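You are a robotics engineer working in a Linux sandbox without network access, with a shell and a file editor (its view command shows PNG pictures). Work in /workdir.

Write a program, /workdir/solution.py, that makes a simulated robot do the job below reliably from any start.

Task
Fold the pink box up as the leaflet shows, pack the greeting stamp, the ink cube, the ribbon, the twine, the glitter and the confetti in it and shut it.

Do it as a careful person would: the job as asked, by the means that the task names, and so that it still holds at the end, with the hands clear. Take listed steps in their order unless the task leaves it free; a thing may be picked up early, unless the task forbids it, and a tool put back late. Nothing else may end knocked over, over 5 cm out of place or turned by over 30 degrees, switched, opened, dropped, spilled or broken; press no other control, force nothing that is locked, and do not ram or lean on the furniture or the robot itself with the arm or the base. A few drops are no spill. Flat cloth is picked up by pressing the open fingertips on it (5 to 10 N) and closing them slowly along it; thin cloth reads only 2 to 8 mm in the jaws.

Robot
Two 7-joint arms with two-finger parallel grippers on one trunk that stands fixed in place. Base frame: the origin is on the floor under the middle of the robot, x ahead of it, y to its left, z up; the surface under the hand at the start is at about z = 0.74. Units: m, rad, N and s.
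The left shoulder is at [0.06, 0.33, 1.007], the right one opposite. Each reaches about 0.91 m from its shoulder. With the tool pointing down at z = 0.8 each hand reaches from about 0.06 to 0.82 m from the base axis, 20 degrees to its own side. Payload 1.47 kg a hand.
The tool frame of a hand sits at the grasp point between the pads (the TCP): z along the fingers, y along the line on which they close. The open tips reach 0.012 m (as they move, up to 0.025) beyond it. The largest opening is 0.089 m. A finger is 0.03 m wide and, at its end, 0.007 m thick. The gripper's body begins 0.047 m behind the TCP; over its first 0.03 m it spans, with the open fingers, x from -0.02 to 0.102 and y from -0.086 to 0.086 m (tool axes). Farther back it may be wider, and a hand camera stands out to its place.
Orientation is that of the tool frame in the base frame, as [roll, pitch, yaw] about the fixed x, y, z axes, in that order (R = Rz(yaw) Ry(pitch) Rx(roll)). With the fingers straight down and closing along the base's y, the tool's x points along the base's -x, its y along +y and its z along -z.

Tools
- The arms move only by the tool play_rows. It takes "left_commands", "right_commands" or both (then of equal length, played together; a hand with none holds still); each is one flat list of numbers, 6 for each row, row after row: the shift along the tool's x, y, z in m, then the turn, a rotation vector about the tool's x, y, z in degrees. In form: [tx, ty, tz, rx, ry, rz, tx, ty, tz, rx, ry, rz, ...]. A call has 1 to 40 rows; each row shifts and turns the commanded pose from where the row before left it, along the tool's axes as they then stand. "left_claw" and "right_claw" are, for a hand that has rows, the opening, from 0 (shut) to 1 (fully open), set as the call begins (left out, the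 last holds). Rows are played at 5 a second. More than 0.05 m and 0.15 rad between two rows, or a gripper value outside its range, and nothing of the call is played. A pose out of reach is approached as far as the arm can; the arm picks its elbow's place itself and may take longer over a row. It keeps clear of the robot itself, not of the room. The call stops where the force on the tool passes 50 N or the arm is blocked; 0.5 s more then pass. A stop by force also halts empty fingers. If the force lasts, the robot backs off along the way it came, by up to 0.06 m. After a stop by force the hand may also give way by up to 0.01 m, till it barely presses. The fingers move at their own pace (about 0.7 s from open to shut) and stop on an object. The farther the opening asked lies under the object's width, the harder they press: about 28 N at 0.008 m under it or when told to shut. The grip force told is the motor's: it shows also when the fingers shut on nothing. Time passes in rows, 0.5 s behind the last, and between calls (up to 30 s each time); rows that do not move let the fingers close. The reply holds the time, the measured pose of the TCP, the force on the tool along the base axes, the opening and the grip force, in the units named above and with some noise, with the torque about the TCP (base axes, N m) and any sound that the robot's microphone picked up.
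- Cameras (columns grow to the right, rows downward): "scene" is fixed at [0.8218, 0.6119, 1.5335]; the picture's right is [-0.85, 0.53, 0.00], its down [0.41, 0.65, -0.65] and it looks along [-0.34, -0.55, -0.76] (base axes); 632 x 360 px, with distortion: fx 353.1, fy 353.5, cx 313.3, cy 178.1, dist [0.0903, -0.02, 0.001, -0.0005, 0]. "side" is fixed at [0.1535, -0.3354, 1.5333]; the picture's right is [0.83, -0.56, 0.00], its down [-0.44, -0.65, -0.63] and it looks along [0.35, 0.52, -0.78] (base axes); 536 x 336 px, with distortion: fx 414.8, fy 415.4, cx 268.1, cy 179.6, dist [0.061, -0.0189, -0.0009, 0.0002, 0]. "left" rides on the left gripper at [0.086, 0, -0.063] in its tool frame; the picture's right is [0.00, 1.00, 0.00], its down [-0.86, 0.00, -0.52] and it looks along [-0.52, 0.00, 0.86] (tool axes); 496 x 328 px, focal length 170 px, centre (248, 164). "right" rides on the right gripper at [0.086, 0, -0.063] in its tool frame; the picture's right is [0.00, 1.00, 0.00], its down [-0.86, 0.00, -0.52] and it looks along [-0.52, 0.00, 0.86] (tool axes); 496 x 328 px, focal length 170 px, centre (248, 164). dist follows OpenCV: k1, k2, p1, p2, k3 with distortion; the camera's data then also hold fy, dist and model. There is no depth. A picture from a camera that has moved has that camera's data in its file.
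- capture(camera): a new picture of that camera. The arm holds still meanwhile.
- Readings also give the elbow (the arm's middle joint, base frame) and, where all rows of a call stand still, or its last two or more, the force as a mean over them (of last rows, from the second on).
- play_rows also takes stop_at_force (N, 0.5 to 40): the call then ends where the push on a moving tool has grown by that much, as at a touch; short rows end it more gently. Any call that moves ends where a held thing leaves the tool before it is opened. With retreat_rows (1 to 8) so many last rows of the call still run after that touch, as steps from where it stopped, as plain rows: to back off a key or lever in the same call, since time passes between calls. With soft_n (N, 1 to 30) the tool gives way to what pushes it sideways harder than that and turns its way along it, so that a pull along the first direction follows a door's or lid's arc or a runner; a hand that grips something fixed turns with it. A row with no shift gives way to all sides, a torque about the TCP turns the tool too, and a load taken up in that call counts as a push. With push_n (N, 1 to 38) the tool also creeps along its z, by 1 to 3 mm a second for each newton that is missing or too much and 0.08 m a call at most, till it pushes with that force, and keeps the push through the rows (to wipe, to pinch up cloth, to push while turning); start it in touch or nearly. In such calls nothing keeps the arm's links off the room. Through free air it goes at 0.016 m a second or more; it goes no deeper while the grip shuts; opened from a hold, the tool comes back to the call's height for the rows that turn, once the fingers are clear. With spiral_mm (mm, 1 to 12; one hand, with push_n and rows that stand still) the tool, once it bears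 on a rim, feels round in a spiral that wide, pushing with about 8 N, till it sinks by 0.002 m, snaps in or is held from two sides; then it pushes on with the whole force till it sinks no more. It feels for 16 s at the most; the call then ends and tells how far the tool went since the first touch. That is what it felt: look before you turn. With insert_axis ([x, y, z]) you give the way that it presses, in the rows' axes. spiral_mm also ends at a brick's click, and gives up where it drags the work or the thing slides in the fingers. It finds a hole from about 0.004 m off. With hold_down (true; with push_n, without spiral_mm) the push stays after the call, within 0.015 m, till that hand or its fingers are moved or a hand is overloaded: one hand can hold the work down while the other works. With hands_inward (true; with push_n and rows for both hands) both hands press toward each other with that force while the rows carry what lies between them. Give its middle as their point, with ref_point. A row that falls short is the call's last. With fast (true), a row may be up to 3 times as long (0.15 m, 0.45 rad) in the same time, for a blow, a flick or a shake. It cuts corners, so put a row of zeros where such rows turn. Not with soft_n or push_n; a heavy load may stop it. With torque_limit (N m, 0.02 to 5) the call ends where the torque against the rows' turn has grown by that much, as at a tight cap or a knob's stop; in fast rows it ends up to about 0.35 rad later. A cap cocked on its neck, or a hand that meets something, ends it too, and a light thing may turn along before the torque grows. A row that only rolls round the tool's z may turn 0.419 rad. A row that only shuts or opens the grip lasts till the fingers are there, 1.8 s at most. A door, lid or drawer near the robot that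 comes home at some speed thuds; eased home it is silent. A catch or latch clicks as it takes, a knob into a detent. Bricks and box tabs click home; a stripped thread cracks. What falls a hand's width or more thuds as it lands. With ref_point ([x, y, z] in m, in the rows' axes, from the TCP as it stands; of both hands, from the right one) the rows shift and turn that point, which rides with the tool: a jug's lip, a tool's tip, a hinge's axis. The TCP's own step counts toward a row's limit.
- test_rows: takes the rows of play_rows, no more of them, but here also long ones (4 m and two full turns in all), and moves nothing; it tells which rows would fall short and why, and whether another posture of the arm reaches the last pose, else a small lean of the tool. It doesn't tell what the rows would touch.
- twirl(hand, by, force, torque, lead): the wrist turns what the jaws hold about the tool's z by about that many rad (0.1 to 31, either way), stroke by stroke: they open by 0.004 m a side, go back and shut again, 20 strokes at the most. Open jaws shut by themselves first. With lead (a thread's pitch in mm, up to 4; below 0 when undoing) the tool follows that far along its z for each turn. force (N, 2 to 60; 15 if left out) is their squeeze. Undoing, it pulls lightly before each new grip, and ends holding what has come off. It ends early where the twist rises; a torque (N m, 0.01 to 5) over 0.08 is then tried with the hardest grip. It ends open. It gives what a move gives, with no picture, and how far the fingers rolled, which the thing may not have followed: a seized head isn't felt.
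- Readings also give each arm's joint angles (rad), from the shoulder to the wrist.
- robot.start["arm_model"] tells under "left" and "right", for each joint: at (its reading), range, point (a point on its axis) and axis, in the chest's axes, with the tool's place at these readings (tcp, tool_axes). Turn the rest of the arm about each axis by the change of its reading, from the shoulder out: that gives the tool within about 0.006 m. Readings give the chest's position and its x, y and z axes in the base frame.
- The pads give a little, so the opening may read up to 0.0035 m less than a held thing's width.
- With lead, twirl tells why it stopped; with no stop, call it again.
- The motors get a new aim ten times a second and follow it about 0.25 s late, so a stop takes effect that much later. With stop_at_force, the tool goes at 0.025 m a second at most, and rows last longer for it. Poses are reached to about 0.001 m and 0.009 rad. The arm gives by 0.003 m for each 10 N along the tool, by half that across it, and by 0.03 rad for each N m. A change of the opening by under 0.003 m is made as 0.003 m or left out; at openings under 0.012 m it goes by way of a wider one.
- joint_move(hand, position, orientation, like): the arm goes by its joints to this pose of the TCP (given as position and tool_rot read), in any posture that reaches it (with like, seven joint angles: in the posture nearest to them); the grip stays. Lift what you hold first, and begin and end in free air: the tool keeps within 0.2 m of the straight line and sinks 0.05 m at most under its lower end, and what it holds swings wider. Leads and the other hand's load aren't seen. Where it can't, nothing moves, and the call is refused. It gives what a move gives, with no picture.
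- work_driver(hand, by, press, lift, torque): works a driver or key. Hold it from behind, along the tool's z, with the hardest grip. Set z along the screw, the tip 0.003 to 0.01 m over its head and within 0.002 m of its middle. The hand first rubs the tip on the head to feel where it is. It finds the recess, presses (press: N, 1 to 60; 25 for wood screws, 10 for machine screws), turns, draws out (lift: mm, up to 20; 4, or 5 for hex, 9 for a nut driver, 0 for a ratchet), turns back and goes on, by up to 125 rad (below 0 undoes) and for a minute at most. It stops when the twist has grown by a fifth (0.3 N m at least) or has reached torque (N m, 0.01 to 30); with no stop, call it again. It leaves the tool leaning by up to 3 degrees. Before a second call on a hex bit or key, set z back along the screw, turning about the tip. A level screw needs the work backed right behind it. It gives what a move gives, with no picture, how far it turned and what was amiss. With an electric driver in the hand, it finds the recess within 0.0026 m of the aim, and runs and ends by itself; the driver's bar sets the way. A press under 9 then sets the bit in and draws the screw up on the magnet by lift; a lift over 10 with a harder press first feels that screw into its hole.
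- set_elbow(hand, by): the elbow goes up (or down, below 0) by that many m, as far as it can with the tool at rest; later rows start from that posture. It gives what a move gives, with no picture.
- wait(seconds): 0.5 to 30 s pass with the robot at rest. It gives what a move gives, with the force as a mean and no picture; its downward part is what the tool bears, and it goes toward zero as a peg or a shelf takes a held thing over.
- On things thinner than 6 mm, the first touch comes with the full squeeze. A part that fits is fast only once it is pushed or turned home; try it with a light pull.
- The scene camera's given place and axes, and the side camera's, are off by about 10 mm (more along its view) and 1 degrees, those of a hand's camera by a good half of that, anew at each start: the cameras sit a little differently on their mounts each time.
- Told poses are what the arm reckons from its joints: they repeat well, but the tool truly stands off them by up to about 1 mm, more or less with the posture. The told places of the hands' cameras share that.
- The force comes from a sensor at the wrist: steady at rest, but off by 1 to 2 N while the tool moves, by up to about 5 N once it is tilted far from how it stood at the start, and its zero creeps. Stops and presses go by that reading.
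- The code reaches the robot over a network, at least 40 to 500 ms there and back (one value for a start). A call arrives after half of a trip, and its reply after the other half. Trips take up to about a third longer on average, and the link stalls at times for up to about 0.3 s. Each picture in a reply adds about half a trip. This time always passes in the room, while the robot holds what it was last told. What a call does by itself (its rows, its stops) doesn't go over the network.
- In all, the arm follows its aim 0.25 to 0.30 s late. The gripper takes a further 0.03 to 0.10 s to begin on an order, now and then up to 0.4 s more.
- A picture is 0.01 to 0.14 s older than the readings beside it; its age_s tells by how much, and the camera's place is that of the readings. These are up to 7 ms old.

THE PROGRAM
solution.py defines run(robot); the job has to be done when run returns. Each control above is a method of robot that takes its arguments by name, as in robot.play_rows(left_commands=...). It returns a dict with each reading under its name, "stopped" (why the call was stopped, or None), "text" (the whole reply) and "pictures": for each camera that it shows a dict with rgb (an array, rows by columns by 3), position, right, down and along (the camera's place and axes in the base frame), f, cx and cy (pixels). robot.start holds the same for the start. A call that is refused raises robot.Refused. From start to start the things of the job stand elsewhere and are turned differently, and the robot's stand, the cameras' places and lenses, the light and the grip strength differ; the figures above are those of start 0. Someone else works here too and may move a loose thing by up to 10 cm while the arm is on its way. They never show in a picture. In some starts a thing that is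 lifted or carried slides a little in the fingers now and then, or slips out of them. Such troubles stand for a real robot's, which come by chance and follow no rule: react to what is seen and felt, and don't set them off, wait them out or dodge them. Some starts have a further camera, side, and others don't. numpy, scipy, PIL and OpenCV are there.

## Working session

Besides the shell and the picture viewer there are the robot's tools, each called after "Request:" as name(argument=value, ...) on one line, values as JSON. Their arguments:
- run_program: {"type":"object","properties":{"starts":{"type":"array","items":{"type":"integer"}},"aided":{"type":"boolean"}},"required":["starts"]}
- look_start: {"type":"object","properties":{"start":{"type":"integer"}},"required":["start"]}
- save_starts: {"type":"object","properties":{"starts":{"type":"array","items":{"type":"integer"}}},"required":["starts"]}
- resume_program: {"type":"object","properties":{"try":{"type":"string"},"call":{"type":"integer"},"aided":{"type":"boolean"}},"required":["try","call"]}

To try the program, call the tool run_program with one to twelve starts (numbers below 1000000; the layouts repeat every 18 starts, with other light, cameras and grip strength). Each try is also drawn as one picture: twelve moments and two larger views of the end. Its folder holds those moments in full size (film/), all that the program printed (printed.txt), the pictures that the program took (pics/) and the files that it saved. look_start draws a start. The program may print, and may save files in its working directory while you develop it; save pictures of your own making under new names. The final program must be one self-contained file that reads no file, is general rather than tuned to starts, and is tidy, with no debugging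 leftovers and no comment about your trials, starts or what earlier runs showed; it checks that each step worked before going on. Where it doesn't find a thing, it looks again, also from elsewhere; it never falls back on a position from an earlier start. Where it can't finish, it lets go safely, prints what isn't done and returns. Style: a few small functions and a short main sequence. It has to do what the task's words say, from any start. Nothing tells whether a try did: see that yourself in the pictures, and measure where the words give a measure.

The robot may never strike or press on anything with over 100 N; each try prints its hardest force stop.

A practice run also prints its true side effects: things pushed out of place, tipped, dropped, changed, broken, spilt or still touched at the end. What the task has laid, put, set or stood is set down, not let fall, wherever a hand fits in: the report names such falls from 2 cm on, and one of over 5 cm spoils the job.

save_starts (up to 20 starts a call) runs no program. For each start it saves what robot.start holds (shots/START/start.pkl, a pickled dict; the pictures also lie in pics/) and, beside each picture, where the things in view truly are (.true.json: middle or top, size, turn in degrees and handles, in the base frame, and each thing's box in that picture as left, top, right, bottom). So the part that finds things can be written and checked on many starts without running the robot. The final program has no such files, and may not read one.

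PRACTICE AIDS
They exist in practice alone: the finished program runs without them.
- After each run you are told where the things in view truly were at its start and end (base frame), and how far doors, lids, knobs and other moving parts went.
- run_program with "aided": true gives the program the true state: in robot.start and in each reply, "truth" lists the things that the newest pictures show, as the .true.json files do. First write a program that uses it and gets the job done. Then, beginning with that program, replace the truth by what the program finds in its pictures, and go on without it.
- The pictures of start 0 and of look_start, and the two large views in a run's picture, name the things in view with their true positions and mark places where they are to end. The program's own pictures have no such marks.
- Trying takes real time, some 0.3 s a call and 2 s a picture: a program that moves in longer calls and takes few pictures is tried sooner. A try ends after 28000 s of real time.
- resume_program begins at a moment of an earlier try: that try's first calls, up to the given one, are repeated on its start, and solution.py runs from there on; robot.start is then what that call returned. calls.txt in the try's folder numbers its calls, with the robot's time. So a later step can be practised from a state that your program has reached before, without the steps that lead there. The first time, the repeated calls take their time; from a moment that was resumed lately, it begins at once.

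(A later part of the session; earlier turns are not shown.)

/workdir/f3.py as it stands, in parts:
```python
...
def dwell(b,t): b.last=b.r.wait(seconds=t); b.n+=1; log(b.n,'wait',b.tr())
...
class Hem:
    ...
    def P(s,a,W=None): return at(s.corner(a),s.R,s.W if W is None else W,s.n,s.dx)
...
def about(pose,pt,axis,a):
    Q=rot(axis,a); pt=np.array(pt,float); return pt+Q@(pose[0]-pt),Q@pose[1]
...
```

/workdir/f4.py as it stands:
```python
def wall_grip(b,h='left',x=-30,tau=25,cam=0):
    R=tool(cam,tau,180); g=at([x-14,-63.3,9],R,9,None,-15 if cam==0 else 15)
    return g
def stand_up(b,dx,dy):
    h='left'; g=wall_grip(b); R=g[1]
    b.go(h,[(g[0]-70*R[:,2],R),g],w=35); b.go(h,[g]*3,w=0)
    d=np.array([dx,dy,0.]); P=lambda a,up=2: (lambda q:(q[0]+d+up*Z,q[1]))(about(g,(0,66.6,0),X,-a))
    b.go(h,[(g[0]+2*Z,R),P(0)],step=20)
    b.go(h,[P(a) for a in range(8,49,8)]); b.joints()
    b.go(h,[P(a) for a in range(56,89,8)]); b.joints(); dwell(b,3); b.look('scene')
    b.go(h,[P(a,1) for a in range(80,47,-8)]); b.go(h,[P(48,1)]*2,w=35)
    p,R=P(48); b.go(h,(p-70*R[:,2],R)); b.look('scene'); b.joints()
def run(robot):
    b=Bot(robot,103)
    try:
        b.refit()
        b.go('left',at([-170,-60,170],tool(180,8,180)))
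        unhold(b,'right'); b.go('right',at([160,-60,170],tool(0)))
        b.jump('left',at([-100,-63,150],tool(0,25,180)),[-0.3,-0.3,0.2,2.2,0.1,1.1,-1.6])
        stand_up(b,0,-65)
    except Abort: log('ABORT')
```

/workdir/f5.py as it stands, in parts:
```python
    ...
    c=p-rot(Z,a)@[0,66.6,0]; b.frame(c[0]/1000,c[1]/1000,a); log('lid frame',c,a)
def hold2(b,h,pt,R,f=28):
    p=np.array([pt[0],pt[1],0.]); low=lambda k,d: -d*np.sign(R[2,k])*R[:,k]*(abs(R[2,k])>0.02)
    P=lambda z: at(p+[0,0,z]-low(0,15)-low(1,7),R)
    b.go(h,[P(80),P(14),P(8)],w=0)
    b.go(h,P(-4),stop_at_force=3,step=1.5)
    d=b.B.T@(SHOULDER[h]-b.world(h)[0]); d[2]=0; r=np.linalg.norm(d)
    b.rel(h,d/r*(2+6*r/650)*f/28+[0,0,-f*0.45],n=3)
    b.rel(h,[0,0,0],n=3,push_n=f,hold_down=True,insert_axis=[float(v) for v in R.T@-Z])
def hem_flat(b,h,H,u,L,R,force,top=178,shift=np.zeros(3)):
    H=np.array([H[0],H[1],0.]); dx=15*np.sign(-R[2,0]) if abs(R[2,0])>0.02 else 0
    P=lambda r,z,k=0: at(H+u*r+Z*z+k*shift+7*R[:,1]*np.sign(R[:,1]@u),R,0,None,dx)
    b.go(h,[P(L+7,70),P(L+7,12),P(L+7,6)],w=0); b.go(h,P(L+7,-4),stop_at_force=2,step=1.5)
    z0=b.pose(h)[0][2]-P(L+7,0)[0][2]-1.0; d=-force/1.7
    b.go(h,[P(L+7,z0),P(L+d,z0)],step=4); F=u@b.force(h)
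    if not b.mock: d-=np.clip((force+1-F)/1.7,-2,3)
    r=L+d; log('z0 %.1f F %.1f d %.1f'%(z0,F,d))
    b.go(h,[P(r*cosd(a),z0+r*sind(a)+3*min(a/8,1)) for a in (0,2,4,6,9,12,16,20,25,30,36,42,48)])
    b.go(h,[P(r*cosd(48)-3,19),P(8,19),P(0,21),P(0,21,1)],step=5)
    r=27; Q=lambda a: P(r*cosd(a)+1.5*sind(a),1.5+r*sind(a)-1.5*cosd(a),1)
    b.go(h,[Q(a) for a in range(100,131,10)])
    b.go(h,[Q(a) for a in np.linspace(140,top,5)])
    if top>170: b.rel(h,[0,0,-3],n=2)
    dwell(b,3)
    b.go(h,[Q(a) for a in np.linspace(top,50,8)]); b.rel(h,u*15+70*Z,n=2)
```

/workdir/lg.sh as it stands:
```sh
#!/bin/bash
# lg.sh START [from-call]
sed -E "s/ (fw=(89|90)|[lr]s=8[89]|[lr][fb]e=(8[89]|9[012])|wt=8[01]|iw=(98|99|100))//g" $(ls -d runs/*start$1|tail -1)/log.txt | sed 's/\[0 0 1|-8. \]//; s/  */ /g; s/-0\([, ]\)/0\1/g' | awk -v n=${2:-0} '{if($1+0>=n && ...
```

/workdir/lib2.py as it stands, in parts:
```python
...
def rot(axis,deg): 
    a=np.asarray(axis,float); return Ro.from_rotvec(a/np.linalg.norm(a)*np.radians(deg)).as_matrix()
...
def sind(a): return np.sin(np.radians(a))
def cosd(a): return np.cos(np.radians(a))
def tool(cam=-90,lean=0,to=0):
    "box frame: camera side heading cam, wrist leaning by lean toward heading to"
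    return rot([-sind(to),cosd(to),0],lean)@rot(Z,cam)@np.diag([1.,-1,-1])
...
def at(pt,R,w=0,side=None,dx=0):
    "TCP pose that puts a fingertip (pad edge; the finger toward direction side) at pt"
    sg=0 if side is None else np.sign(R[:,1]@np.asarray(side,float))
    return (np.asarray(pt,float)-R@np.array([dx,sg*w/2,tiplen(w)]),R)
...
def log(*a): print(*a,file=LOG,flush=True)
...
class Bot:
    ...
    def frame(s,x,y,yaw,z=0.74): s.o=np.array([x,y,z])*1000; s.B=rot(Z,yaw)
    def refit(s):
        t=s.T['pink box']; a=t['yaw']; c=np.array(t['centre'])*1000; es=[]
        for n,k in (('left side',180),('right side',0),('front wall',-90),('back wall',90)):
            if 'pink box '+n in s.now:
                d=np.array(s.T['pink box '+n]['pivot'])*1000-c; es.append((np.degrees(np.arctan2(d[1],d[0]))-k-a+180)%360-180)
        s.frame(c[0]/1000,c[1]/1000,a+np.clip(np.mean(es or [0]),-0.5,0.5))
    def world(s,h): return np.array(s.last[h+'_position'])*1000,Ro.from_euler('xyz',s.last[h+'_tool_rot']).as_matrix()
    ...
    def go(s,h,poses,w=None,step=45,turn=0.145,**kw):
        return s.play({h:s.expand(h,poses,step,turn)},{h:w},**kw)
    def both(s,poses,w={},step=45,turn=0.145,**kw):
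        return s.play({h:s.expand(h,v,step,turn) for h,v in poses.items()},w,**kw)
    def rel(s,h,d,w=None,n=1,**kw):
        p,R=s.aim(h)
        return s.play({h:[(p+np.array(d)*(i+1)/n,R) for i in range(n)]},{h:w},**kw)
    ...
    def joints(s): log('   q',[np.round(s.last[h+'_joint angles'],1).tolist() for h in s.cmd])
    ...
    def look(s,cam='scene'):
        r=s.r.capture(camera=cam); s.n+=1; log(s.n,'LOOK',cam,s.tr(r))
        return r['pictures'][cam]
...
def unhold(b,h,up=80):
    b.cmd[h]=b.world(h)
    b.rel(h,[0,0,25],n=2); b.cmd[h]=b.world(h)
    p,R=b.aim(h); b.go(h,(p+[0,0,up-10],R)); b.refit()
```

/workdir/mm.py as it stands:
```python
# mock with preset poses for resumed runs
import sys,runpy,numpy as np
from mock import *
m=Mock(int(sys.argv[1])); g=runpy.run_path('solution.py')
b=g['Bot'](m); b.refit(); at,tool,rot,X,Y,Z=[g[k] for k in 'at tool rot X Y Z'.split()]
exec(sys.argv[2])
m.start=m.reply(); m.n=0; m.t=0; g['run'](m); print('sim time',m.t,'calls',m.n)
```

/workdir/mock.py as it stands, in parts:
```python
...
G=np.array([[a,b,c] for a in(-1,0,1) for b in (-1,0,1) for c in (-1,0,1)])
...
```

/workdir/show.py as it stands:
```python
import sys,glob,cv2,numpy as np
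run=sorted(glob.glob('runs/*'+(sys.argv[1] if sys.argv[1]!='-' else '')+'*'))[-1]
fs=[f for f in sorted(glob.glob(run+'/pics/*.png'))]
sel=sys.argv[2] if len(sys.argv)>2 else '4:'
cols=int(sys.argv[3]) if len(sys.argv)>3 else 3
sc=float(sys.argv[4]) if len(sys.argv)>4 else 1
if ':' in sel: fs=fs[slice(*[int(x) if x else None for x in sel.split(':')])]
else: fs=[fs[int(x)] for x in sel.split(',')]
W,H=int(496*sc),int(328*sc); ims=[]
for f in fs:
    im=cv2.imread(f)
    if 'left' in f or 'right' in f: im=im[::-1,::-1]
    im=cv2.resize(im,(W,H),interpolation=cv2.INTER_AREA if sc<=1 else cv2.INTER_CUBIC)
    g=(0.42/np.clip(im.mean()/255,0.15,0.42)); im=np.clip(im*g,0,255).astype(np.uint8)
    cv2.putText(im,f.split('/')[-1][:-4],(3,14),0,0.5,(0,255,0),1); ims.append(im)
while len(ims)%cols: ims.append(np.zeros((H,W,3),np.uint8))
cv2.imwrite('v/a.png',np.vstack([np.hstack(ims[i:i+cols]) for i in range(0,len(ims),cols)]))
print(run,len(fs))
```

Request:
resume_program(try="031_start22", call=152, aided=true)

```text
start 22: the program ran to its end; ended at 330 s after 12 calls; force stops 0; side effects: swap box lid is still touched; picture: runs/032_start22/film.png
truly, at the start (base frame, m): pink box middle [0.463, 0.192, 0.741], turned -88.0 degrees; greeting stamp middle [0.481, -0.356, 0.757], turned 9.0 degrees; pink box inside top [0.465, 0.192, 0.743], turned -88.0 degrees; ink cube middle [0.571, -0.346, 0.757], turned -5.0 degrees; ribbon middle [0.472, -0.178, 0.757], turned -6.0 degrees; twine middle [0.564, -0.173, 0.757], turned 12.0 degrees; glitter middle [0.474, -0.268, 0.757], turned 10.0 degrees; confetti middle [0.566, -0.263, 0.757], turned -4.0 degrees; pink box right side middle [0.468, 0.067, 0.741], turned to 0.0 degrees (shut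 90.0, open 0.0); pink box right back ear middle [0.557, 0.07, 0.741], turned to 0.0 degrees (shut 90.0, open 0.0); pink box back wall middle [0.554, 0.195, 0.741], turned to -0.0 degrees (shut 90.0, open 0.0); pink box right front ear middle [0.375, 0.064, 0.741], turned to -0.0 degrees (shut 90.0, open 0.0); pink box front wall middle [0.373, 0.189, 0.741], turned to -0.0 degrees (shut 90.0, open 0.0); pink box right lid wing middle [0.645, 0.084, 0.741], turned to 0.0 degrees (shut 90.0, open 0.0); pink box wall top middle [0.346, 0.188, 0.741], turned to -0.0 degrees (shut 90.0, open 0.0); pink box lid middle [0.639, 0.198, 0.741], turned to -0.0 degrees (shut 90.0, open 0.0)
truly, at the end (base frame, m): pink box middle [0.407, 0.186, 0.783], turned -87.0 degrees; greeting stamp middle [0.481, -0.356, 0.757], turned 9.0 degrees; ink cube middle [0.571, -0.346, 0.757], turned -5.0 degrees; ribbon middle [0.472, -0.178, 0.757], turned -6.0 degrees; twine middle [0.564, -0.173, 0.757], turned 12.0 degrees; glitter middle [0.474, -0.268, 0.757], turned 10.0 degrees; confetti middle [0.566, -0.263, 0.757], turned -4.0 degrees; pink box lid middle [0.567, 0.195, 0.741], turned to 0.1 degrees (shut 90.0, open 0.0); pink box lid flap middle [0.625, 0.198, 0.76], turned to 100.6 degrees (shut 90.0, open 0.0); pink box right lid wing middle [0.575, 0.101, 0.759], turned to 100.6 degrees (shut 90.0, open 0.0); pink box back wall middle [0.482, 0.19, 0.741], turned to 38.8 degrees (shut 90.0, open 0.0); pink box right back ear middle [0.475, 0.114, 0.763], turned to 90.7 degrees (shut 90.0, open 0.0); pink box left lid wing middle [0.565, 0.294, 0.759], turned to 84.9 degrees (shut 90.0, open 0.0); pink box left back ear middle [0.468, 0.265, 0.762], turned to 88.1 degrees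 (shut 90.0, open 0.0); pink box right side middle [0.427, 0.085, 0.802], turned to 88.7 degrees (shut 90.0, open 0.0); pink box left side middle [0.416, 0.289, 0.802], turned to 88.7 degrees (shut 90.0, open 0.0)
truly, parts that move: pink box right side turns from 90 (shut) to 0 (open) degrees: 0 at the start, 0 to 88.8 on the way, 88.7 at the end; pink box right back ear turns from 90 (shut) to 0 (open) degrees: 0 at the start, 0 to 90.8 on the way, 90.7 at the end; pink box back wall turns from 90 (shut) to 0 (open) degrees: -0 at the start, -0 to 39.1 on the way, 38.8 at the end; pink box right front ear turns from 90 (shut) to 0 (open) degrees: -0 at the start, -0 to -0 on the way, -0 at the end; pink box front wall turns from 90 (shut) to 0 (open) degrees: -0 at the start, -0 to -0 on the way, -0 at the end; pink box right lid wing turns from 90 (shut) to 0 (open) degrees: 0 at the start, 0 to 100.6 on the way, 100.6 at the end; pink box wall top turns from 90 (shut) to 0 (open) degrees: -0 at the start, -0 to -0 on the way, -0 at the end; pink box lid turns from 90 (shut) to 0 (open) degrees: -0 at the start, -0 to 0.1 on the way, 0.1 at the end
```

```bash
cd /workdir; ./lg.sh 22 | cut -c1-200; python3 show.py - 0: 2 1.3
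```

```text
153 L -7,289,10 F0,0,0 w0 [-1 15 43|-87 39] bw=39 llw=85 rlw=101 
154 L -8,289,2 e-1,0,4 F0,0,0 w0 [-1 15 43|-87 39] bw=39 llw=85 rlw=101 STOP 
155 L -7,280,5 e0,7,3 F1,12,0 w0 [-1 15 43|-87 39] bw=39 llw=85 lf=4 rlw=101 
z0 -1.0 F 12.1 d -11.1
156 L -7,268,29 e0,6,4 F0,9,3 w0 [0 15 43|-87 39] bw=39 llw=85 lf=45 rlw=101 
157 L -21,248,33 e6,5,9 F5,5,11 w0 [0 15 43|-87 39] bw=39 llw=85 lf=84 rlw=101 
158 L -26,230,30 e1,2,4 F1,2,6 w0 [0 15 43|-87 39] bw=39 llw=85 lf=115 rlw=101 
159 L -27,217,9 e1,1,3 F0,0,5 w0 [0 15 43|-87 39] bw=39 llw=85 lf=168 rlw=101 
160 L -27,217,7 e1,1,4 F-1,-2,8 w0 [0 15 43|-87 39] bw=39 llw=85 lf=172 rlw=101 
161 wait [0 15 43|-87 39] bw=39 llw=85 lf=172 rlw=101
162 L -27,262,23 F0,0,0 w0 [0 15 43|-87 39] bw=39 llw=85 lf=101 rlw=101 
163 L -27,277,93 F0,0,0 w0 [0 15 43|-87 39] bw=39 llw=85 lf=101 rlw=101 
 q [[0.3, 0.6, -0.2, 1.6, 0.3, 0.9, 1.6], [0.2, 1.1, 0.7, 1.4, -0.3, 0.5, -2.5]]
164 LOOK scene [0 15 43|-87 39] bw=39 llw=85 lf=101 rlw=101
runs/032_start22 1
```

```bash
cd /workdir
cat > f6.py <<'E'
def lower(b,a0=39):
    h='left'; g=wall_grip(b); P=lambda a,up=0: (lambda q:(q[0]+up*Z,q[1]))(about(g,(0,66.6,0),X,-a))
    p,R=P(a0); b.go(h,[(p-80*R[:,2],R),(p,R)],w=40); b.go(h,[(p,R)]*3,w=0)
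    b.go(h,[P(a) for a in np.linspace(a0,0,7)]); b.go(h,[g]*2,w=35); b.go(h,(g[0]-70*g[1][:,2],g[1])); b.refit()
def close(b):
    hold2(b,'right',(45,-77),tool(270),20); b.joints()
    h='left'; R=tool(90); E=lambda y,z: at([-65,y+15,z],R)
    A=lambda be,d=0: E(68.1+171*cosd(be)+d,171*sind(be)-24)
    B=lambda f,s=98: E(66.6-s*sind(f)+1.5*cosd(f)-2*cosd(f),48.6+s*cosd(f)+1.5*sind(f))
    b.go(h,[(A(39,25)[0]+110*Z,R),A(39,25)],w=0)
    b.go(h,[A(be) for be in range(40,91,5)]); b.look('scene')
    for lo,hi in ((0,20),(25,40),(45,60),(63,72),(75,81),(84,90),(92,94)):
        b.go(h,[B(f) for f in np.linspace(lo,hi,5)])
        if hi in (40,72,94): b.look('right')
    dwell(b,5); b.rel(h,[0,0,60],n=6); dwell(b,5); b.look('right'); unhold(b,'right'); dwell(b,10); b.look('scene')
E
cat > m.py <<'E'
def run(robot):
    b=Bot(robot,163)
    try:
        b.frame(.3925,.1855,-87)
        b.cmd['right']=b.world('right'); b.rel('right',[0,0,25],n=2); b.cmd['right']=b.world('right'); b.rel('right',[30,0,80],n=2)
        b.both({'left':[at([-100,200,200],tool(90,10,180))],'right':[at([170,120,170],tool(270,10,0)),at([190,-60,170],tool(270))]})
        lower(b)
        b.go('left',[at([-100,-20,200],tool(45)),at([-65,200,220],tool(90))])
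        close(b)
    except Abort: log('ABORT')
E
cat lib2.py f3.py f4.py f5.py f6.py m.py > solution.py; python3 mm.py 22 "m.w={'left':0,'right':0}; m.truth=[t for t in m.truth if t['name']=='pink box']; m.truth[0]['centre']=[.3925,.1855,.741]; b.frame(.3925,.1865,-87); b.jump('left',at([-27,277,93],tool(180,8,180)),[0.3, 0.6, -0.2, 1.6, 0.3, 0.9, 1.6]); b.jump('right',at([10,169,4],tool(270,28,0)),[0.2, 1.1, 0.7, 1.4, -0.3, 0.5, -2.5])"; grep " q " log.txt
```

```text
   joint_move left [ 0.3  0.6 -0.2  1.6  0.3  1.   1.6] err 0
   joint_move right [ 0.2  1.1  0.7  1.4 -0.3  0.6 -2.4] err 0
   !! call 21: hands 14 ik 0 bodyz 136 
   !! call 23: hands 13 ik 0 bodyz 121 
   !! call 24: hands 13 ik 0 bodyz 106 
   !! call 25: hands 13 ik 0 bodyz 99 
   !! call 28: hands 13 ik 0 bodyz 109 
   !! call 31: hands 13 ik 0 bodyz 59 
   !! call 32: hands 13 ik 0 bodyz 107 
sim time 66.35000000000005 calls 34
   q [[0.3, 0.6, -0.2, 1.6, 0.3, 1.0, 1.6], [-1.3, -0.6, 1.0, 2.1, 0.5, 1.4, 2.6]]
   q [[0.3, 0.6, -0.2, 1.6, 0.3, 1.0, 1.6], [0.2, 1.1, 0.7, 1.4, -0.3, 0.6, -2.4]]
   q [[-0.6, 0.3, 0.8, 1.7, -0.2, 1.2, 0.3], [0.3, 0.7, 0.8, 2.0, -0.7, 0.8, -1.6]]
```

```bash
cd /workdir; sed -i 's/(45,-77),tool(270),20/(70,-77),tool(270),20/' f6.py; python3 - <<'E'
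s=open('/workdir/f5.py').read()
s=s.replace("def hold2(b,h,pt,R,f=28):\n    p=np.array([pt[0],pt[1],0.])","def hold2(b,h,pt,R,f=28):\n    p=np.array([*pt,0.][:3])")
open('/workdir/f5.py','w').write(s)
E
sed -i 's/(70,-77),tool/(70,-77,48),tool/' f6.py; cat lib2.py f3.py f4.py f5.py f6.py m.py > solution.py
```

```text
(no output)
```

Request:
resume_program(try="032_start22", call=163, aided=true)

```text
start 22: the program ran to its end; ended at 404 s after 34 calls; force stops 0; side effects: swap box lid is still touched; picture: runs/033_start22/film.png
truly, at the start (base frame, m): pink box middle [0.463, 0.192, 0.741], turned -88.0 degrees; greeting stamp middle [0.481, -0.356, 0.757], turned 9.0 degrees; pink box inside top [0.465, 0.192, 0.743], turned -88.0 degrees; ink cube middle [0.571, -0.346, 0.757], turned -5.0 degrees; ribbon middle [0.472, -0.178, 0.757], turned -6.0 degrees; twine middle [0.564, -0.173, 0.757], turned 12.0 degrees; glitter middle [0.474, -0.268, 0.757], turned 10.0 degrees; confetti middle [0.566, -0.263, 0.757], turned -4.0 degrees; pink box right side middle [0.468, 0.067, 0.741], turned to 0.0 degrees (shut 90.0, open 0.0); pink box right back ear middle [0.557, 0.07, 0.741], turned to 0.0 degrees (shut 90.0, open 0.0); pink box back wall middle [0.554, 0.195, 0.741], turned to -0.0 degrees (shut 90.0, open 0.0); pink box right front ear middle [0.375, 0.064, 0.741], turned to -0.0 degrees (shut 90.0, open 0.0); pink box front wall middle [0.373, 0.189, 0.741], turned to -0.0 degrees (shut 90.0, open 0.0); pink box right lid wing middle [0.645, 0.084, 0.741], turned to 0.0 degrees (shut 90.0, open 0.0); pink box wall top middle [0.346, 0.188, 0.741], turned to -0.0 degrees (shut 90.0, open 0.0); pink box lid middle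 [0.639, 0.198, 0.741], turned to -0.0 degrees (shut 90.0, open 0.0)
truly, at the end (base frame, m): pink box middle [0.393, 0.186, 0.741], turned -86.0 degrees; greeting stamp middle [0.481, -0.356, 0.757], turned 9.0 degrees; pink box inside top [0.395, 0.186, 0.743], turned -86.0 degrees; ink cube middle [0.571, -0.346, 0.757], turned -5.0 degrees; ribbon middle [0.472, -0.178, 0.757], turned -6.0 degrees; twine middle [0.564, -0.173, 0.757], turned 12.0 degrees; glitter middle [0.474, -0.268, 0.757], turned 10.0 degrees; confetti middle [0.566, -0.263, 0.757], turned -4.0 degrees; pink box left lid wing middle [0.393, 0.284, 0.803], turned to 87.4 degrees (shut 90.0, open 0.0); pink box lid flap middle [0.35, 0.183, 0.827], turned to 99.9 degrees (shut 90.0, open 0.0); pink box lid middle [0.41, 0.187, 0.817], turned to 68.5 degrees (shut 90.0, open 0.0); pink box left side middle [0.387, 0.288, 0.765], turned to 89.5 degrees (shut 90.0, open 0.0); pink box wall top middle [0.33, 0.182, 0.789], turned to 85.0 degrees (shut 90.0, open 0.0); pink box inner wall middle [0.333, 0.182, 0.766], turned to 94.1 degrees (shut 90.0, open 0.0); pink box left back ear middle [0.452, 0.265, 0.765], turned to 89.2 degrees (shut 90.0, open 0.0); pink box right lid wing middle [0.405, 0.092, 0.803], turned to 99.1 degrees (shut 90.0, open 0.0)
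truly, parts that move: pink box right side turns from 90 (shut) to 0 (open) degrees: 0 at the start, 0 to 89.6 on the way, 89.6 at the end; pink box right back ear turns from 90 (shut) to 0 (open) degrees: 0 at the start, 0 to 90.7 on the way, 90.7 at the end; pink box back wall turns from 90 (shut) to 0 (open) degrees: -0 at the start, -0 to 38.8 on the way, 37 at the end; pink box right front ear turns from 90 (shut) to 0 (open) degrees: -0 at the start, -0 to -0 on the way, -0 at the end; pink box front wall turns from 90 (shut) to 0 (open) degrees: -0 at the start, -0 to 89.7 on the way, 89.4 at the end; pink box right lid wing turns from 90 (shut) to 0 (open) degrees: 0 at the start, 0 to 100.6 on the way, 99.1 at the end; pink box wall top turns from 90 (shut) to 0 (open) degrees: -0 at the start, -0 to 85 on the way, 85 at the end; pink box lid turns from 90 (shut) to 0 (open) degrees: -0 at the start, -0.3 to 93.7 on the way, 68.5 at the end
```

```bash
cd /workdir; ./lg.sh 22 | cut -c1-200; python3 show.py - 0: 3 1
```

```text
164 R 12,165,5 e4,-4,-23 F-1,1,1 w0 [1 12 43|-87 38] bw=38 llw=85 lf=101 rlw=101 
165 R 42,165,85 F0,1,0 w0 [1 12 43|-87 38] bw=38 llw=85 lf=101 rlw=99 
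166 L -100,201,200 F0,0,0 w0 [1 12 43|-87 38] llw=85 lf=101 
166 R 189,-61,171 F0,1,0 w0 [1 12 43|-87 38] llw=85 lf=101 
167 L -31,-24,94 F1,2,0 w40 [1 12 43|-87 38] bw=38 llw=85 
168 L -31,-24,93 F1,3,2 w10 [1 16 42|-87 38] bw=38 llw=85 
169 L -31,-61,17 e-1,2,2 F1,-1,7 w10 [1 2 2|-87 ] bw=37 llw=85 
170 L -32,-62,18 e-2,1,2 F0,0,1 w35 [1 1 1|-87 ] bw=37 llw=85 
171 L -61,-63,79 F0,1,0 w35 [1 1 1|-87 ] bw=37 llw=85 
172 L -66,201,220 F0,0,0 w35 llw=85 lf=100 rlw=99 
173 R 70,-77,57 F0,0,0 w0 bw=37 llw=85 lf=100 
174 R 70,-78,51 e0,-1,7 F0,0,0 w0 bw=37 llw=85 lf=100 STOP 
175 R 69,-78,50 e-4,2,8 F0,0,13 w0 bw=37 llw=85 lf=100 
176 R 69,-77,50 e-4,3,8 F1,0,19 w0 bw=37 iw=96 llw=85 lf=100 
 q [[-0.5, 0.3, 0.7, 1.7, -0.2, 1.2, 0.3], [0.3, 0.5, 0.8, 2.1, -0.5, 0.8, -1.8]]
177 L -66,241,83 F-1,0,0 w0 [-1 0 1|-87 ] bw=37 iw=95 llw=85 lf=100 rlw=99 
178 L -66,83,147 F0,1,0 w0 [-1 0 2|-87 ] iw=94 llw=85 l=6 lf=100 rlw=99 
179 LOOK scene [-1 0 2|-87 ] iw=94 llw=85 l=6 lf=100 rlw=99 wt=85
180 L -66,50,142 e-1,2,1 F1,2,1 w0 [-1 0 2|-87 1] iw=94 llw=85 l=18 lf=100 rlw=99 wt=85 
181 L -65,20,124 F-1,1,1 w0 [-1 0 2|-87 ] iw=94 llw=85 l=39 lf=100 rlw=99 wt=85 
182 LOOK right [-1 0 2|-87 ] iw=94 llw=85 l=39 lf=100 rlw=99 wt=85
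183 L -66,-2,99 F0,1,1 w0 [-1 0 2|-87 ] iw=94 llw=87 l=59 lf=100 rlw=99 wt=85 
184 L -66,-11,80 F0,1,1 w0 [-1 -1 2|-87 ] iw=94 llw=87 l=71 lf=100 rlw=99 wt=85 
185 LOOK right [-1 -1 1|-87 ] iw=94 llw=87 l=71 lf=100 rlw=99 wt=85
186 L -66,-14,66 F0,1,1 w0 [-1 -1 1|-87 ] iw=94 llw=87 l=80 lf=100 rlw=99 wt=85 
187 L -66,-15,51 F-1,0,2 w0 [-1 0 1|-87 ] iw=94 llw=88 l=89 lf=100 wt=85 
188 L -66,-15,46 e-1,1,2 F-2,-2,8 w0 [-1 0 1|-87 ] iw=94 llw=88 ls=90 l=93 lf=100 wt=85 
189 LOOK right [-1 0 1|-87 ] iw=94 llw=88 ls=90 l=93 lf=100 wt=85
190 wait [-1 0 1|-87 ] iw=94 llw=88 ls=90 l=94 lf=100 wt=85
191 L -66,-15,103 F-1,0,0 w0 [-1 0 1|-87 ] iw=94 llw=87 l=69 lf=100 rlw=99 rs=90 wt=85 
192 wait [-1 0 2|-87 ] iw=94 llw=87 l=69 lf=100 rlw=99 rs=90 wt=85
193 LOOK right [-1 0 2|-87 ] iw=94 llw=87 l=69 lf=100 rlw=99 rs=90 wt=85
194 R 73,-80,63 e4,-2,-12 F0,0,0 w0 [-1 -1 1|-87 ] iw=94 llw=87 l=69 lf=100 rlw=99 rs=90 wt=85 
195 R 74,-80,133 F0,0,0 w0 [-1 -1 1|-87 ] iw=94 llw=87 ls=90 l=68 lf=100 rlw=99 wt=85 
196 wait iw=94 llw=87 ls=90 l=68 lf=100 rlw=99 wt=85
197 LOOK scene iw=94 llw=87 ls=90 l=68 lf=100 rlw=99 wt=85
runs/033_start22 6
```

View /workdir/v/a.png

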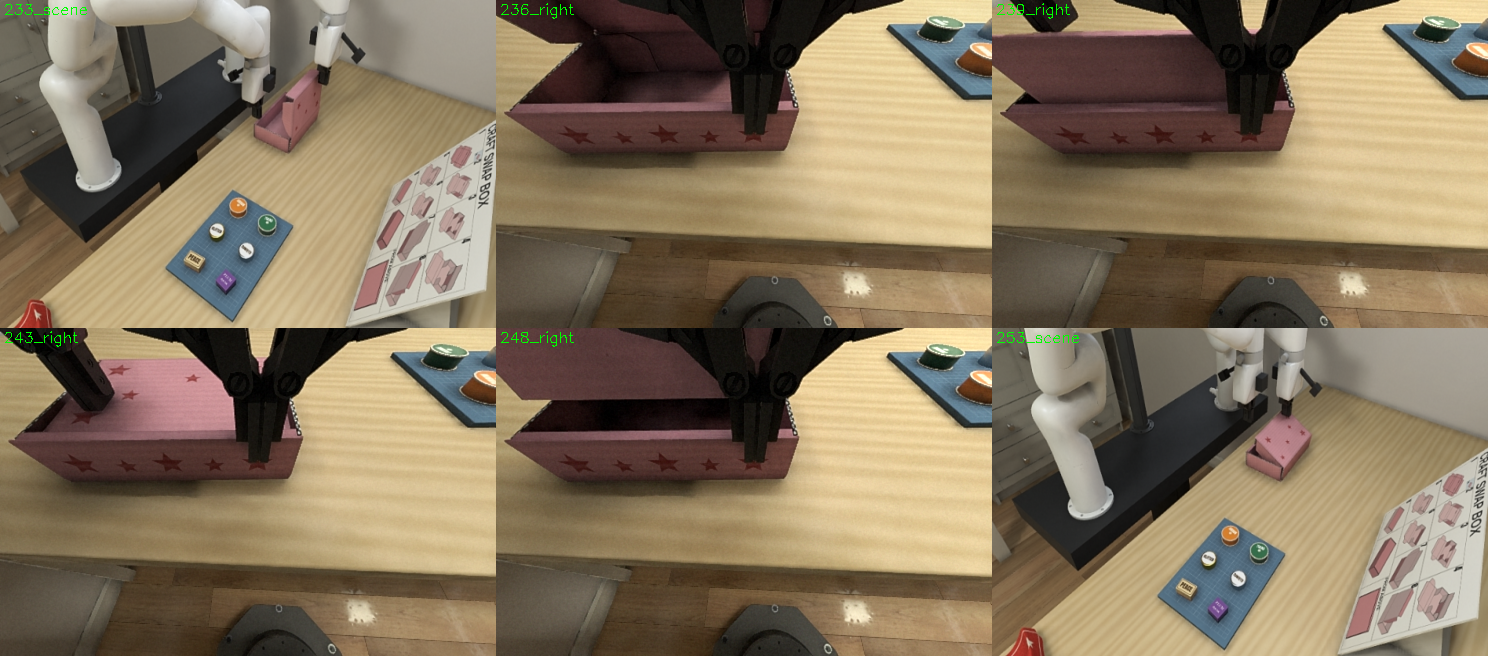

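```bash
cd /workdir
python3 - <<'E'
s=open('/workdir/f5.py').read()
s=s.replace("""    b.go(h,[Q(a) for a in range(100,131,10)])
    b.go(h,[Q(a) for a in np.linspace(140,top,5)])
""","""    b.go(h,[Q(a) for a in np.linspace(100,top,int((top-100)/9)+2)])
""")
open('/workdir/f5.py','w').write(s)
s=open('/workdir/f6.py').read(); s=s[:s.index('def close')]
s+='''def lid_pt(f,s,d=0):
    "(y,z) of the point s along the lid and d inside it, lid at f degrees"
    return np.array([66.6-s*sind(f)-d*cosd(f),48.6+s*cosd(f)-d*sind(f)])
def flap_pt(f,t,r):
    return lid_pt(f,122.9+r*cosd(t)+1.5*sind(t),r*sind(t)-1.5*cosd(t))
def close(b):
    RR=rot(X,25)@tool(270); F=lambda y,z,x=0: at([x,y,z],RR,0,None,-15)
    b.go('right',[F(-75,130),F(-75,40),F(-68.5,40)],w=0)
    h='left'; R=tool(90); E=lambda y,z: at([0,y+15,z],R)
    A=lambda be,d=0: E(68.1+171*cosd(be)+d,171*sind(be)-24)
    B=lambda f,s=98: E(*lid_pt(f,s,-1.5+2*cosd(f)))
    b.go(h,[(A(39,25)[0]+110*Z,R),A(39,25)],w=0)
    b.go(h,[A(be) for be in range(40,91,5)])
    b.go(h,[B(f,98-f/7) for f in range(0,41,5)])
    b.go(h,[B(f,98-f/7) for f in range(45,71,5)]); dwell(b,2); b.look('scene'); b.joints()
    b.go(h,[B(f,88) for f in (60,50,40)]); b.refit()
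    RL=rot(X,-26)@tool(180); W=80; S=lambda y,z: at([0,y,z],RL,W,Y)
    b.go(h,[at([0,60,170],rot(X,-13)@tool(135)),S(74,110)],w=W)
    b.go(h,[S(74,60),S(72,44),S(68.5,42)],step=8); b.look('right'); b.joints()
    f=68; G=lambda t,r,up=0: F(*(flap_pt(f,t,r)+[0,up]))
    b.go('right',[F(-100,45),F(-100,95),G(45,28)])
    for ts in ((50,55,60,65,70),(75,80,85,90),(95,100,105,110)):
        b.go('right',[G(t,28-(t-45)/20) for t in ts])
    b.look('right')
    b.go(h,S(68.5,30),step=3); b.look('right')
    b.rel('right',[0,-25,10],n=3)
    b.go(h,S(69,20),step=3); b.go(h,S(69,9),step=3); b.look('right'); dwell(b,3)
    b.go(h,[S(74,30),S(80,110)],step=10); dwell(b,10); b.look('right'); b.look('scene')
'''
open('/workdir/f6.py','w').write(s)
E
cat > m.py <<'E'
def run(robot):
    b=Bot(robot,152)
    try:
        b.frame(.3925,.1855,-87)
        hem_flat(b,'left',(-22,236.6),Y,38.4,rot(X,2)@tool(180,8,180),15,108,np.array([-20,0,0])); b.joints()
        b.cmd['right']=b.world('right'); b.rel('right',[0,0,25],n=2); b.cmd['right']=b.world('right'); b.rel('right',[30,0,80],n=2)
        b.both({'left':[at([-100,200,200],tool(90,10,180))],'right':[at([170,120,170],tool(270,10,0)),at([190,-60,170],tool(270))]})
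        lower(b)
        b.go('left',[at([-100,-20,200],tool(45)),at([0,200,220],tool(90))])
        close(b)
    except Abort: log('ABORT')
E
cat lib2.py f3.py f4.py f5.py f6.py m.py > solution.py; python3 mm.py 22 "m.w={'left':0,'right':0}; m.truth=[t for t in m.truth if t['name']=='pink box']; m.truth[0]['centre']=[.3925,.1855,.741]; b.frame(.3925,.1865,-87); b.jump('left',at([-60,292,99],tool(180,8,180)),[0.3, 0.6, -0.2, 1.6, 0.3, 0.9, 1.6]); b.jump('right',at([10,169,4],tool(270,28,0)),[0.2, 1.1, 0.7, 1.4, -0.3, 0.5, -2.5])"; grep " q " log.txt
```

```text
   joint_move left [ 0.2  0.6 -0.2  1.5  0.3  1.   1.5] err 0
   joint_move right [ 0.2  1.1  0.7  1.4 -0.3  0.6 -2.4] err 0
   !! call 3: hands 12 ik 0 bodyz 53 
   !! call 4: hands 8 ik 0 bodyz 53 
   !! call 5: hands 4 ik 0 bodyz 73 
sim time 87.70000000000033 calls 45
   q [[0.2, 0.6, -0.2, 1.5, 0.3, 1.0, 1.5], [-1.3, -0.6, 1.0, 2.1, 0.5, 1.4, 2.6]]
   q [[0.2, 0.6, -0.2, 1.5, 0.3, 1.0, 1.5], [0.2, 1.1, 0.7, 1.4, -0.3, 0.6, -2.4]]
   q [[0.3, 0.6, -0.2, 1.6, 0.3, 0.9, 1.6], [0.2, 1.1, 0.7, 1.4, -0.3, 0.6, -2.4]]
   q [[-0.5, -0.3, 1.0, 2.6, 0.3, 0.7, 0.2], [-1.0, -0.7, 2.2, 2.0, 0.3, 0.5, -2.1]]
   q [[-0.5, 0.5, 0.8, 2.1, -0.2, 1.2, 2.1], [-1.0, -0.7, 2.2, 2.0, 0.3, 0.5, -2.1]]
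```

Request:
resume_program(try="031_start22", call=152, aided=true)

```text
start 22: the program ran to its end; ended at 381 s after 37 calls; force stops 1, the hardest at 56 N; side effects: swap box lid is still touched; swap box flap is still touched; picture: runs/034_start22/film.png
truly, at the start (base frame, m): pink box middle [0.463, 0.192, 0.741], turned -88.0 degrees; greeting stamp middle [0.481, -0.356, 0.757], turned 9.0 degrees; pink box inside top [0.465, 0.192, 0.743], turned -88.0 degrees; ink cube middle [0.571, -0.346, 0.757], turned -5.0 degrees; ribbon middle [0.472, -0.178, 0.757], turned -6.0 degrees; twine middle [0.564, -0.173, 0.757], turned 12.0 degrees; glitter middle [0.474, -0.268, 0.757], turned 10.0 degrees; confetti middle [0.566, -0.263, 0.757], turned -4.0 degrees; pink box right side middle [0.468, 0.067, 0.741], turned to 0.0 degrees (shut 90.0, open 0.0); pink box right back ear middle [0.557, 0.07, 0.741], turned to 0.0 degrees (shut 90.0, open 0.0); pink box back wall middle [0.554, 0.195, 0.741], turned to -0.0 degrees (shut 90.0, open 0.0); pink box right front ear middle [0.375, 0.064, 0.741], turned to -0.0 degrees (shut 90.0, open 0.0); pink box front wall middle [0.373, 0.189, 0.741], turned to -0.0 degrees (shut 90.0, open 0.0); pink box right lid wing middle [0.645, 0.084, 0.741], turned to 0.0 degrees (shut 90.0, open 0.0); pink box wall top middle [0.346, 0.188, 0.741], turned to -0.0 degrees (shut 90.0, open 0.0); pink box lid middle [0.639, 0.198, 0.741], turned to -0.0 degrees (shut 90.0, open 0.0)
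truly, at the end (base frame, m): pink box middle [0.399, 0.184, 0.741], turned -86.0 degrees; greeting stamp middle [0.481, -0.356, 0.757], turned 9.0 degrees; ink cube middle [0.571, -0.346, 0.757], turned -5.0 degrees; ribbon middle [0.472, -0.178, 0.757], turned -6.0 degrees; twine middle [0.564, -0.173, 0.757], turned 12.0 degrees; glitter middle [0.474, -0.268, 0.757], turned 10.0 degrees; confetti middle [0.566, -0.263, 0.757], turned -4.0 degrees; pink box lid middle [0.456, 0.189, 0.833], turned to 65.2 degrees (shut 90.0, open 0.0); pink box lid flap middle [0.422, 0.186, 0.864], turned to 147.5 degrees (shut 90.0, open 0.0); pink box wall top middle [0.336, 0.179, 0.789], turned to 81.6 degrees (shut 90.0, open 0.0); pink box front wall middle [0.333, 0.179, 0.765], turned to 89.4 degrees (shut 90.0, open 0.0); pink box inner wall middle [0.34, 0.18, 0.766], turned to 97.5 degrees (shut 90.0, open 0.0); pink box back wall middle [0.478, 0.19, 0.762], turned to 58.8 degrees (shut 90.0, open 0.0); pink box right lid wing middle [0.447, 0.095, 0.826], turned to 105.0 degrees (shut 90.0, open 0.0); pink box left lid wing middle [0.432, 0.286, 0.825], turned to 83.4 degrees (shut 90.0, open 0.0); pink box right back ear middle [0.464, 0.114, 0.764], turned to 99.0 degrees (shut 90.0, open 0.0)
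truly, parts that move: pink box right side turns from 90 (shut) to 0 (open) degrees: 0 at the start, 0 to 88.9 on the way, 88.9 at the end; pink box right back ear turns from 90 (shut) to 0 (open) degrees: 0 at the start, 0 to 104.3 on the way, 99 at the end; pink box back wall turns from 90 (shut) to 0 (open) degrees: -0 at the start, -0 to 90.6 on the way, 58.8 at the end; pink box right front ear turns from 90 (shut) to 0 (open) degrees: -0 at the start, -0 to -0 on the way, -0 at the end; pink box front wall turns from 90 (shut) to 0 (open) degrees: -0 at the start, -0 to 89.5 on the way, 89.4 at the end; pink box right lid wing turns from 90 (shut) to 0 (open) degrees: 0 at the start, 0 to 107.8 on the way, 105 at the end; pink box wall top turns from 90 (shut) to 0 (open) degrees: -0 at the start, -0 to 81.6 on the way, 81.6 at the end; pink box lid turns from 90 (shut) to 0 (open) degrees: -0 at the start, -0.3 to 69.6 on the way, 65.2 at the end
```

```bash
cd /workdir; ./lg.sh 22 157| cut -c1-200; python3 show.py - 0: 4 0.8
```

```text
157 L -21,249,33 e6,5,9 F6,4,11 w0 [0 15 43|-87 39] bw=39 llw=85 lf=84 rlw=101 
158 L -26,239,32 e1,2,2 F1,3,4 w0 [0 15 43|-87 39] bw=39 llw=85 lf=99 rlw=101 
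159 wait [0 15 43|-87 39] bw=39 llw=85 lf=100 rlw=101
160 L -27,264,28 e0,2,4 F1,3,6 w0 [0 15 43|-87 39] bw=39 llw=85 lf=59 rlw=101 
161 L -28,277,92 F0,0,0 w0 [0 15 43|-87 39] bw=39 llw=85 lf=56 rlw=101 
 q [[0.3, 0.6, -0.2, 1.6, 0.3, 0.9, 1.6], [0.2, 1.1, 0.7, 1.4, -0.3, 0.5, -2.5]]
162 R 12,164,5 e4,-5,-23 F0,0,1 w0 [1 12 43|-87 38] bw=38 llw=85 lf=56 rlw=101 
163 R 41,165,84 F0,1,0 w0 [1 12 43|-87 38] bw=38 llw=85 lf=56 rlw=99 
164 L -100,200,199 F0,0,0 w0 [1 12 43|-87 38] llw=85 lf=56 
164 R 189,-60,170 F0,0,0 w0 [1 12 43|-87 38] llw=85 lf=56 
165 L -31,-24,94 F0,2,0 w40 [1 12 43|-87 38] bw=38 llw=85 
166 L -30,-24,94 F1,2,2 w10 [0 17 42|-87 38] bw=38 llw=85 
167 L -30,-62,17 e0,1,2 F2,0,8 w10 [1 2 2|-87 ] bw=37 llw=85 
168 L -31,-63,18 e0,0,2 F0,0,0 w35 [1 0 1|-87 ] bw=37 llw=85 
169 L -60,-62,79 F1,0,0 w35 [1 0 1|-87 ] bw=37 llw=85 
170 L 0,201,219 F0,0,1 w35 bw=37 llw=85 lf=56 rlw=99 
171 R -1,-82,33 F0,0,0 w0 [0 1 1|-87 ] bw=37 lf=56 
172 L 0,242,82 F0,0,0 w0 [0 1 1|-87 ] llw=85 lf=56 rlw=99 
173 L -1,84,146 F0,1,0 w0 [0 1 3|-87 1] bw=85 llw=85 l=6 lf=56 rlw=99 
174 L 0,23,119 F0,1,2 w0 bw=91 llw=85 l=40 lf=56 rlw=99 
175 L 0,0,80 F0,1,1 w0 bw=90 llw=87 l=69 lf=56 rlw=99 
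176 wait bw=90 llw=87 l=70 lf=56 rlw=99
177 LOOK scene bw=90 llw=87 l=70 lf=56 rlw=99 wt=82
 q [[-0.4, -0.2, 0.8, 2.6, 0.2, 0.7, 0.3], [0.6, 0.6, 0.8, 1.9, -1.2, 0.9, -1.2]]
178 L 0,26,115 F0,0,0 w0 bw=81 llw=85 l=53 lf=56 rlw=99 wt=82 
179 L 1,39,127 F0,1,1 w80 [3 8 1|-82 ] bw=60 llw=85 l=58 lf=71 rlw=99 wt=82 
180 L 1,44,80 e1,9,16 F-3,4,38 w91 [1 8 1|-84 ] bw=62 llw=85 l=63 lf=152 rbe=95 rlw=104 wt=82 
181 LOOK right [1 8 1|-84 ] bw=62 l=63 lf=153 rbe=96 rlw=104 wt=82
 q [[-0.4, 0.4, 0.7, 2.0, -0.1, 1.2, 2.0], [0.6, 0.6, 0.7, 1.9, -1.2, 0.9, -1.2]]
182 R -1,-87,78 F-1,0,0 w0 [1 8 1|-84 ] bw=63 l=63 lf=155 rbe=101 rlw=105 wt=82 
183 R -2,-80,69 F0,0,0 w0 [1 8 1|-84 ] bw=63 l=63 lf=155 rbe=103 rlw=106 wt=82 
184 R -1,-72,65 F0,0,0 w0 [1 8 1|-84 ] bw=63 l=64 lf=156 rbe=104 rlw=107 wt=82 
185 R -1,-64,63 F0,0,0 w0 [1 8 1|-84 ] bw=63 l=64 lf=156 rbe=104 rlw=108 wt=82 
186 LOOK right [1 8 1|-84 ] bw=63 l=64 lf=156 rbe=104 rlw=108 wt=82
187 L 1,46,80 e1,12,31 F-3,1,14 w85 [1 6 1|-86 ] bw=59 llw=83 l=65 lf=154 rlw=104 wt=82 STOP stopped in row 4 (left hand): the force on the tool passed its limit at 56 N (the readings are from after t
 q [[-0.4, 0.4, 0.7, 2.0, -0.1, 1.2, 2.0], [0.6, 0.6, 0.8, 1.9, -1.1, 0.9, -1.3]]
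188 LOOK scene [1 6 1|-86 ] bw=59 llw=83 l=65 lf=152 rlw=105 wt=82
189 LOOK left [1 6 1|-86 ] bw=59 llw=83 l=65 lf=148 rbe=99 rlw=105 wt=82
ABORT
runs/034_start22 5
```

```bash
cd /workdir
python3 - <<'E'
s=open('/workdir/f6.py').read(); s=s[:s.index('def close')]
s+='''def close(b):
    RR=rot(X,25)@tool(270); F=lambda y,z,x=0: at([x,y,z],RR,0,None,-15)
    b.go('right',[F(-75,130),F(-75,40),F(-68.5,40)],w=0)
    h='left'; W=69
    def E(y,z,lean): Q=rot(X,-lean); return at(np.array([0,y,z])+7*Q@Y,Q@tool(180),W,-Y)
    A=lambda be,d=0: (lambda l: E(68.1+171*cosd(be)+d-22*sind(l),171*sind(be)-22*cosd(l),l))(np.interp(be,[40,90],[15,35]))
    B=lambda f: E(*lid_pt(f,np.interp(f,[0,60],[100,72]),-1.5),np.interp(f,[0,40,68],[35,35,26]))
    b.go(h,[(A(39,25)[0]+110*Z,A(39)[1]),A(39,25)],w=W); b.joints()
    b.go(h,[A(be) for be in range(40,91,5)]); b.look('scene')
    b.go(h,[B(f) for f in range(15,41,5)])
    b.go(h,[B(f) for f in (45,50,55,60,64,68)]); b.look('scene'); b.joints()
    f=68; G=lambda t,r,up=0: F(*(flap_pt(f,t,r)+[0,up]))
    b.go('right',[F(-100,45),F(-100,95),G(45,28)])
    for ts in ((50,55,60,65,70),(75,80,85,90),(95,100,105,110)):
        b.go('right',[G(t,28-(t-45)/20) for t in ts])
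    b.look('right')
    b.rel(h,[0,0,-10],n=3); b.look('right')
    b.rel('right',[0,-25,10],n=3)
    b.rel(h,[0,0,-10],n=3); b.rel(h,[0,0,-8],n=3); b.look('right'); dwell(b,3)
    b.rel(h,[0,5,20],n=4); b.rel(h,[0,10,70],n=2); dwell(b,10); b.look('right'); b.look('scene')
'''
open('/workdir/f6.py','w').write(s)
E
cat > m.py <<'E'
def run(robot):
    b=Bot(robot,170)
    try:
        b.refit()
        b.go('left',at([0,230,220],tool(180)))
        close(b)
    except Abort: log('ABORT')
E
cat lib2.py f3.py f4.py f5.py f6.py m.py > solution.py; python3 mm.py 22 "m.w={'left':0,'right':0}; m.truth=[t for t in m.truth if t['name']=='pink box']; m.truth[0]['centre']=[.3925,.1855,.741]; b.frame(.3925,.1865,-87); b.jump('left',at([0,200,220],tool(90)),[-0.5, 0.3, 0.7, 1.7, -0.2, 1.2, 0.3]); b.jump('right',at([189,-60,170],tool(270)),[0.3, 0.5, 0.8, 2.1, -0.5, 0.8, -1.8])"; grep " q " log.txt
```

```text
   joint_move left [-0.4  0.3  0.7  1.7 -0.2  1.2  0.5] err 0
   joint_move right [-0.  -0.1  0.9  2.2  0.1  1.  -2.4] err 0
sim time 42.19999999999996 calls 25
   q [[-0.4, 0.3, 0.7, 1.7, -0.2, 1.2, 0.5], [-1.3, -0.6, 1.0, 2.1, 0.5, 1.4, 2.6]]
   q [[-0.4, 0.3, 0.7, 1.7, -0.2, 1.2, 0.5], [-0.0, -0.1, 0.9, 2.2, 0.1, 1.0, -2.4]]
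   q [[-0.0, 0.9, 0.4, 1.1, -0.2, 1.4, 1.9], [0.6, 0.6, 0.7, 1.9, -1.1, 0.9, -1.2]]
   q [[-0.2, 0.4, 0.5, 2.1, -0.0, 1.2, 1.9], [0.6, 0.6, 0.7, 1.9, -1.1, 0.9, -1.2]]
```

Request:
resume_program(try="034_start22", call=170, aided=true)

```text
start 22: the program ran to its end; ended at 397 s after 25 calls; force stops 0; side effects: swap box lid is still touched; picture: runs/035_start22/film.png
truly, at the start (base frame, m): pink box middle [0.463, 0.192, 0.741], turned -88.0 degrees; greeting stamp middle [0.481, -0.356, 0.757], turned 9.0 degrees; pink box inside top [0.465, 0.192, 0.743], turned -88.0 degrees; ink cube middle [0.571, -0.346, 0.757], turned -5.0 degrees; ribbon middle [0.472, -0.178, 0.757], turned -6.0 degrees; twine middle [0.564, -0.173, 0.757], turned 12.0 degrees; glitter middle [0.474, -0.268, 0.757], turned 10.0 degrees; confetti middle [0.566, -0.263, 0.757], turned -4.0 degrees; pink box right side middle [0.468, 0.067, 0.741], turned to 0.0 degrees (shut 90.0, open 0.0); pink box right back ear middle [0.557, 0.07, 0.741], turned to 0.0 degrees (shut 90.0, open 0.0); pink box back wall middle [0.554, 0.195, 0.741], turned to -0.0 degrees (shut 90.0, open 0.0); pink box right front ear middle [0.375, 0.064, 0.741], turned to -0.0 degrees (shut 90.0, open 0.0); pink box front wall middle [0.373, 0.189, 0.741], turned to -0.0 degrees (shut 90.0, open 0.0); pink box right lid wing middle [0.645, 0.084, 0.741], turned to 0.0 degrees (shut 90.0, open 0.0); pink box wall top middle [0.346, 0.188, 0.741], turned to -0.0 degrees (shut 90.0, open 0.0); pink box lid middle [0.639, 0.198, 0.741], turned to -0.0 degrees (shut 90.0, open 0.0)
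truly, at the end (base frame, m): pink box middle [0.378, 0.184, 0.741], turned -87.0 degrees; greeting stamp middle [0.481, -0.356, 0.757], turned 9.0 degrees; pink box inside top [0.38, 0.184, 0.743], turned -87.0 degrees; ink cube middle [0.571, -0.346, 0.757], turned -5.0 degrees; ribbon middle [0.472, -0.178, 0.757], turned -6.0 degrees; twine middle [0.564, -0.173, 0.757], turned 12.0 degrees; glitter middle [0.474, -0.268, 0.757], turned 10.0 degrees; confetti middle [0.566, -0.263, 0.757], turned -4.0 degrees; pink box wall top middle [0.314, 0.18, 0.789], turned to 81.6 degrees (shut 90.0, open 0.0); pink box lid middle [0.44, 0.188, 0.838], turned to 55.5 degrees (shut 90.0, open 0.0); pink box lid flap middle [0.394, 0.185, 0.895], turned to 56.2 degrees (shut 90.0, open 0.0); pink box front wall middle [0.311, 0.18, 0.765], turned to 89.4 degrees (shut 90.0, open 0.0); pink box inner wall middle [0.318, 0.181, 0.766], turned to 97.4 degrees (shut 90.0, open 0.0); pink box right lid wing middle [0.429, 0.093, 0.833], turned to 99.4 degrees (shut 90.0, open 0.0); pink box left lid wing middle [0.417, 0.285, 0.833], turned to 85.0 degrees (shut 90.0, open 0.0); pink box back wall middle [0.456, 0.189, 0.762], turned to 60.9 degrees (shut 90.0, open 0.0)
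truly, parts that move: pink box right side turns from 90 (shut) to 0 (open) degrees: 0 at the start, 0 to 88.9 on the way, 88.9 at the end; pink box right back ear turns from 90 (shut) to 0 (open) degrees: 0 at the start, 0 to 90.7 on the way, 89 at the end; pink box back wall turns from 90 (shut) to 0 (open) degrees: -0 at the start, -0 to 90.6 on the way, 60.9 at the end; pink box right front ear turns from 90 (shut) to 0 (open) degrees: -0 at the start, -0 to -0 on the way, -0 at the end; pink box front wall turns from 90 (shut) to 0 (open) degrees: -0 at the start, -0 to 89.5 on the way, 89.4 at the end; pink box right lid wing turns from 90 (shut) to 0 (open) degrees: 0 at the start, 0 to 100.6 on the way, 99.4 at the end; pink box wall top turns from 90 (shut) to 0 (open) degrees: -0 at the start, -0 to 81.6 on the way, 81.6 at the end; pink box lid turns from 90 (shut) to 0 (open) degrees: -0 at the start, -0.3 to 83.8 on the way, 55.5 at the end
```

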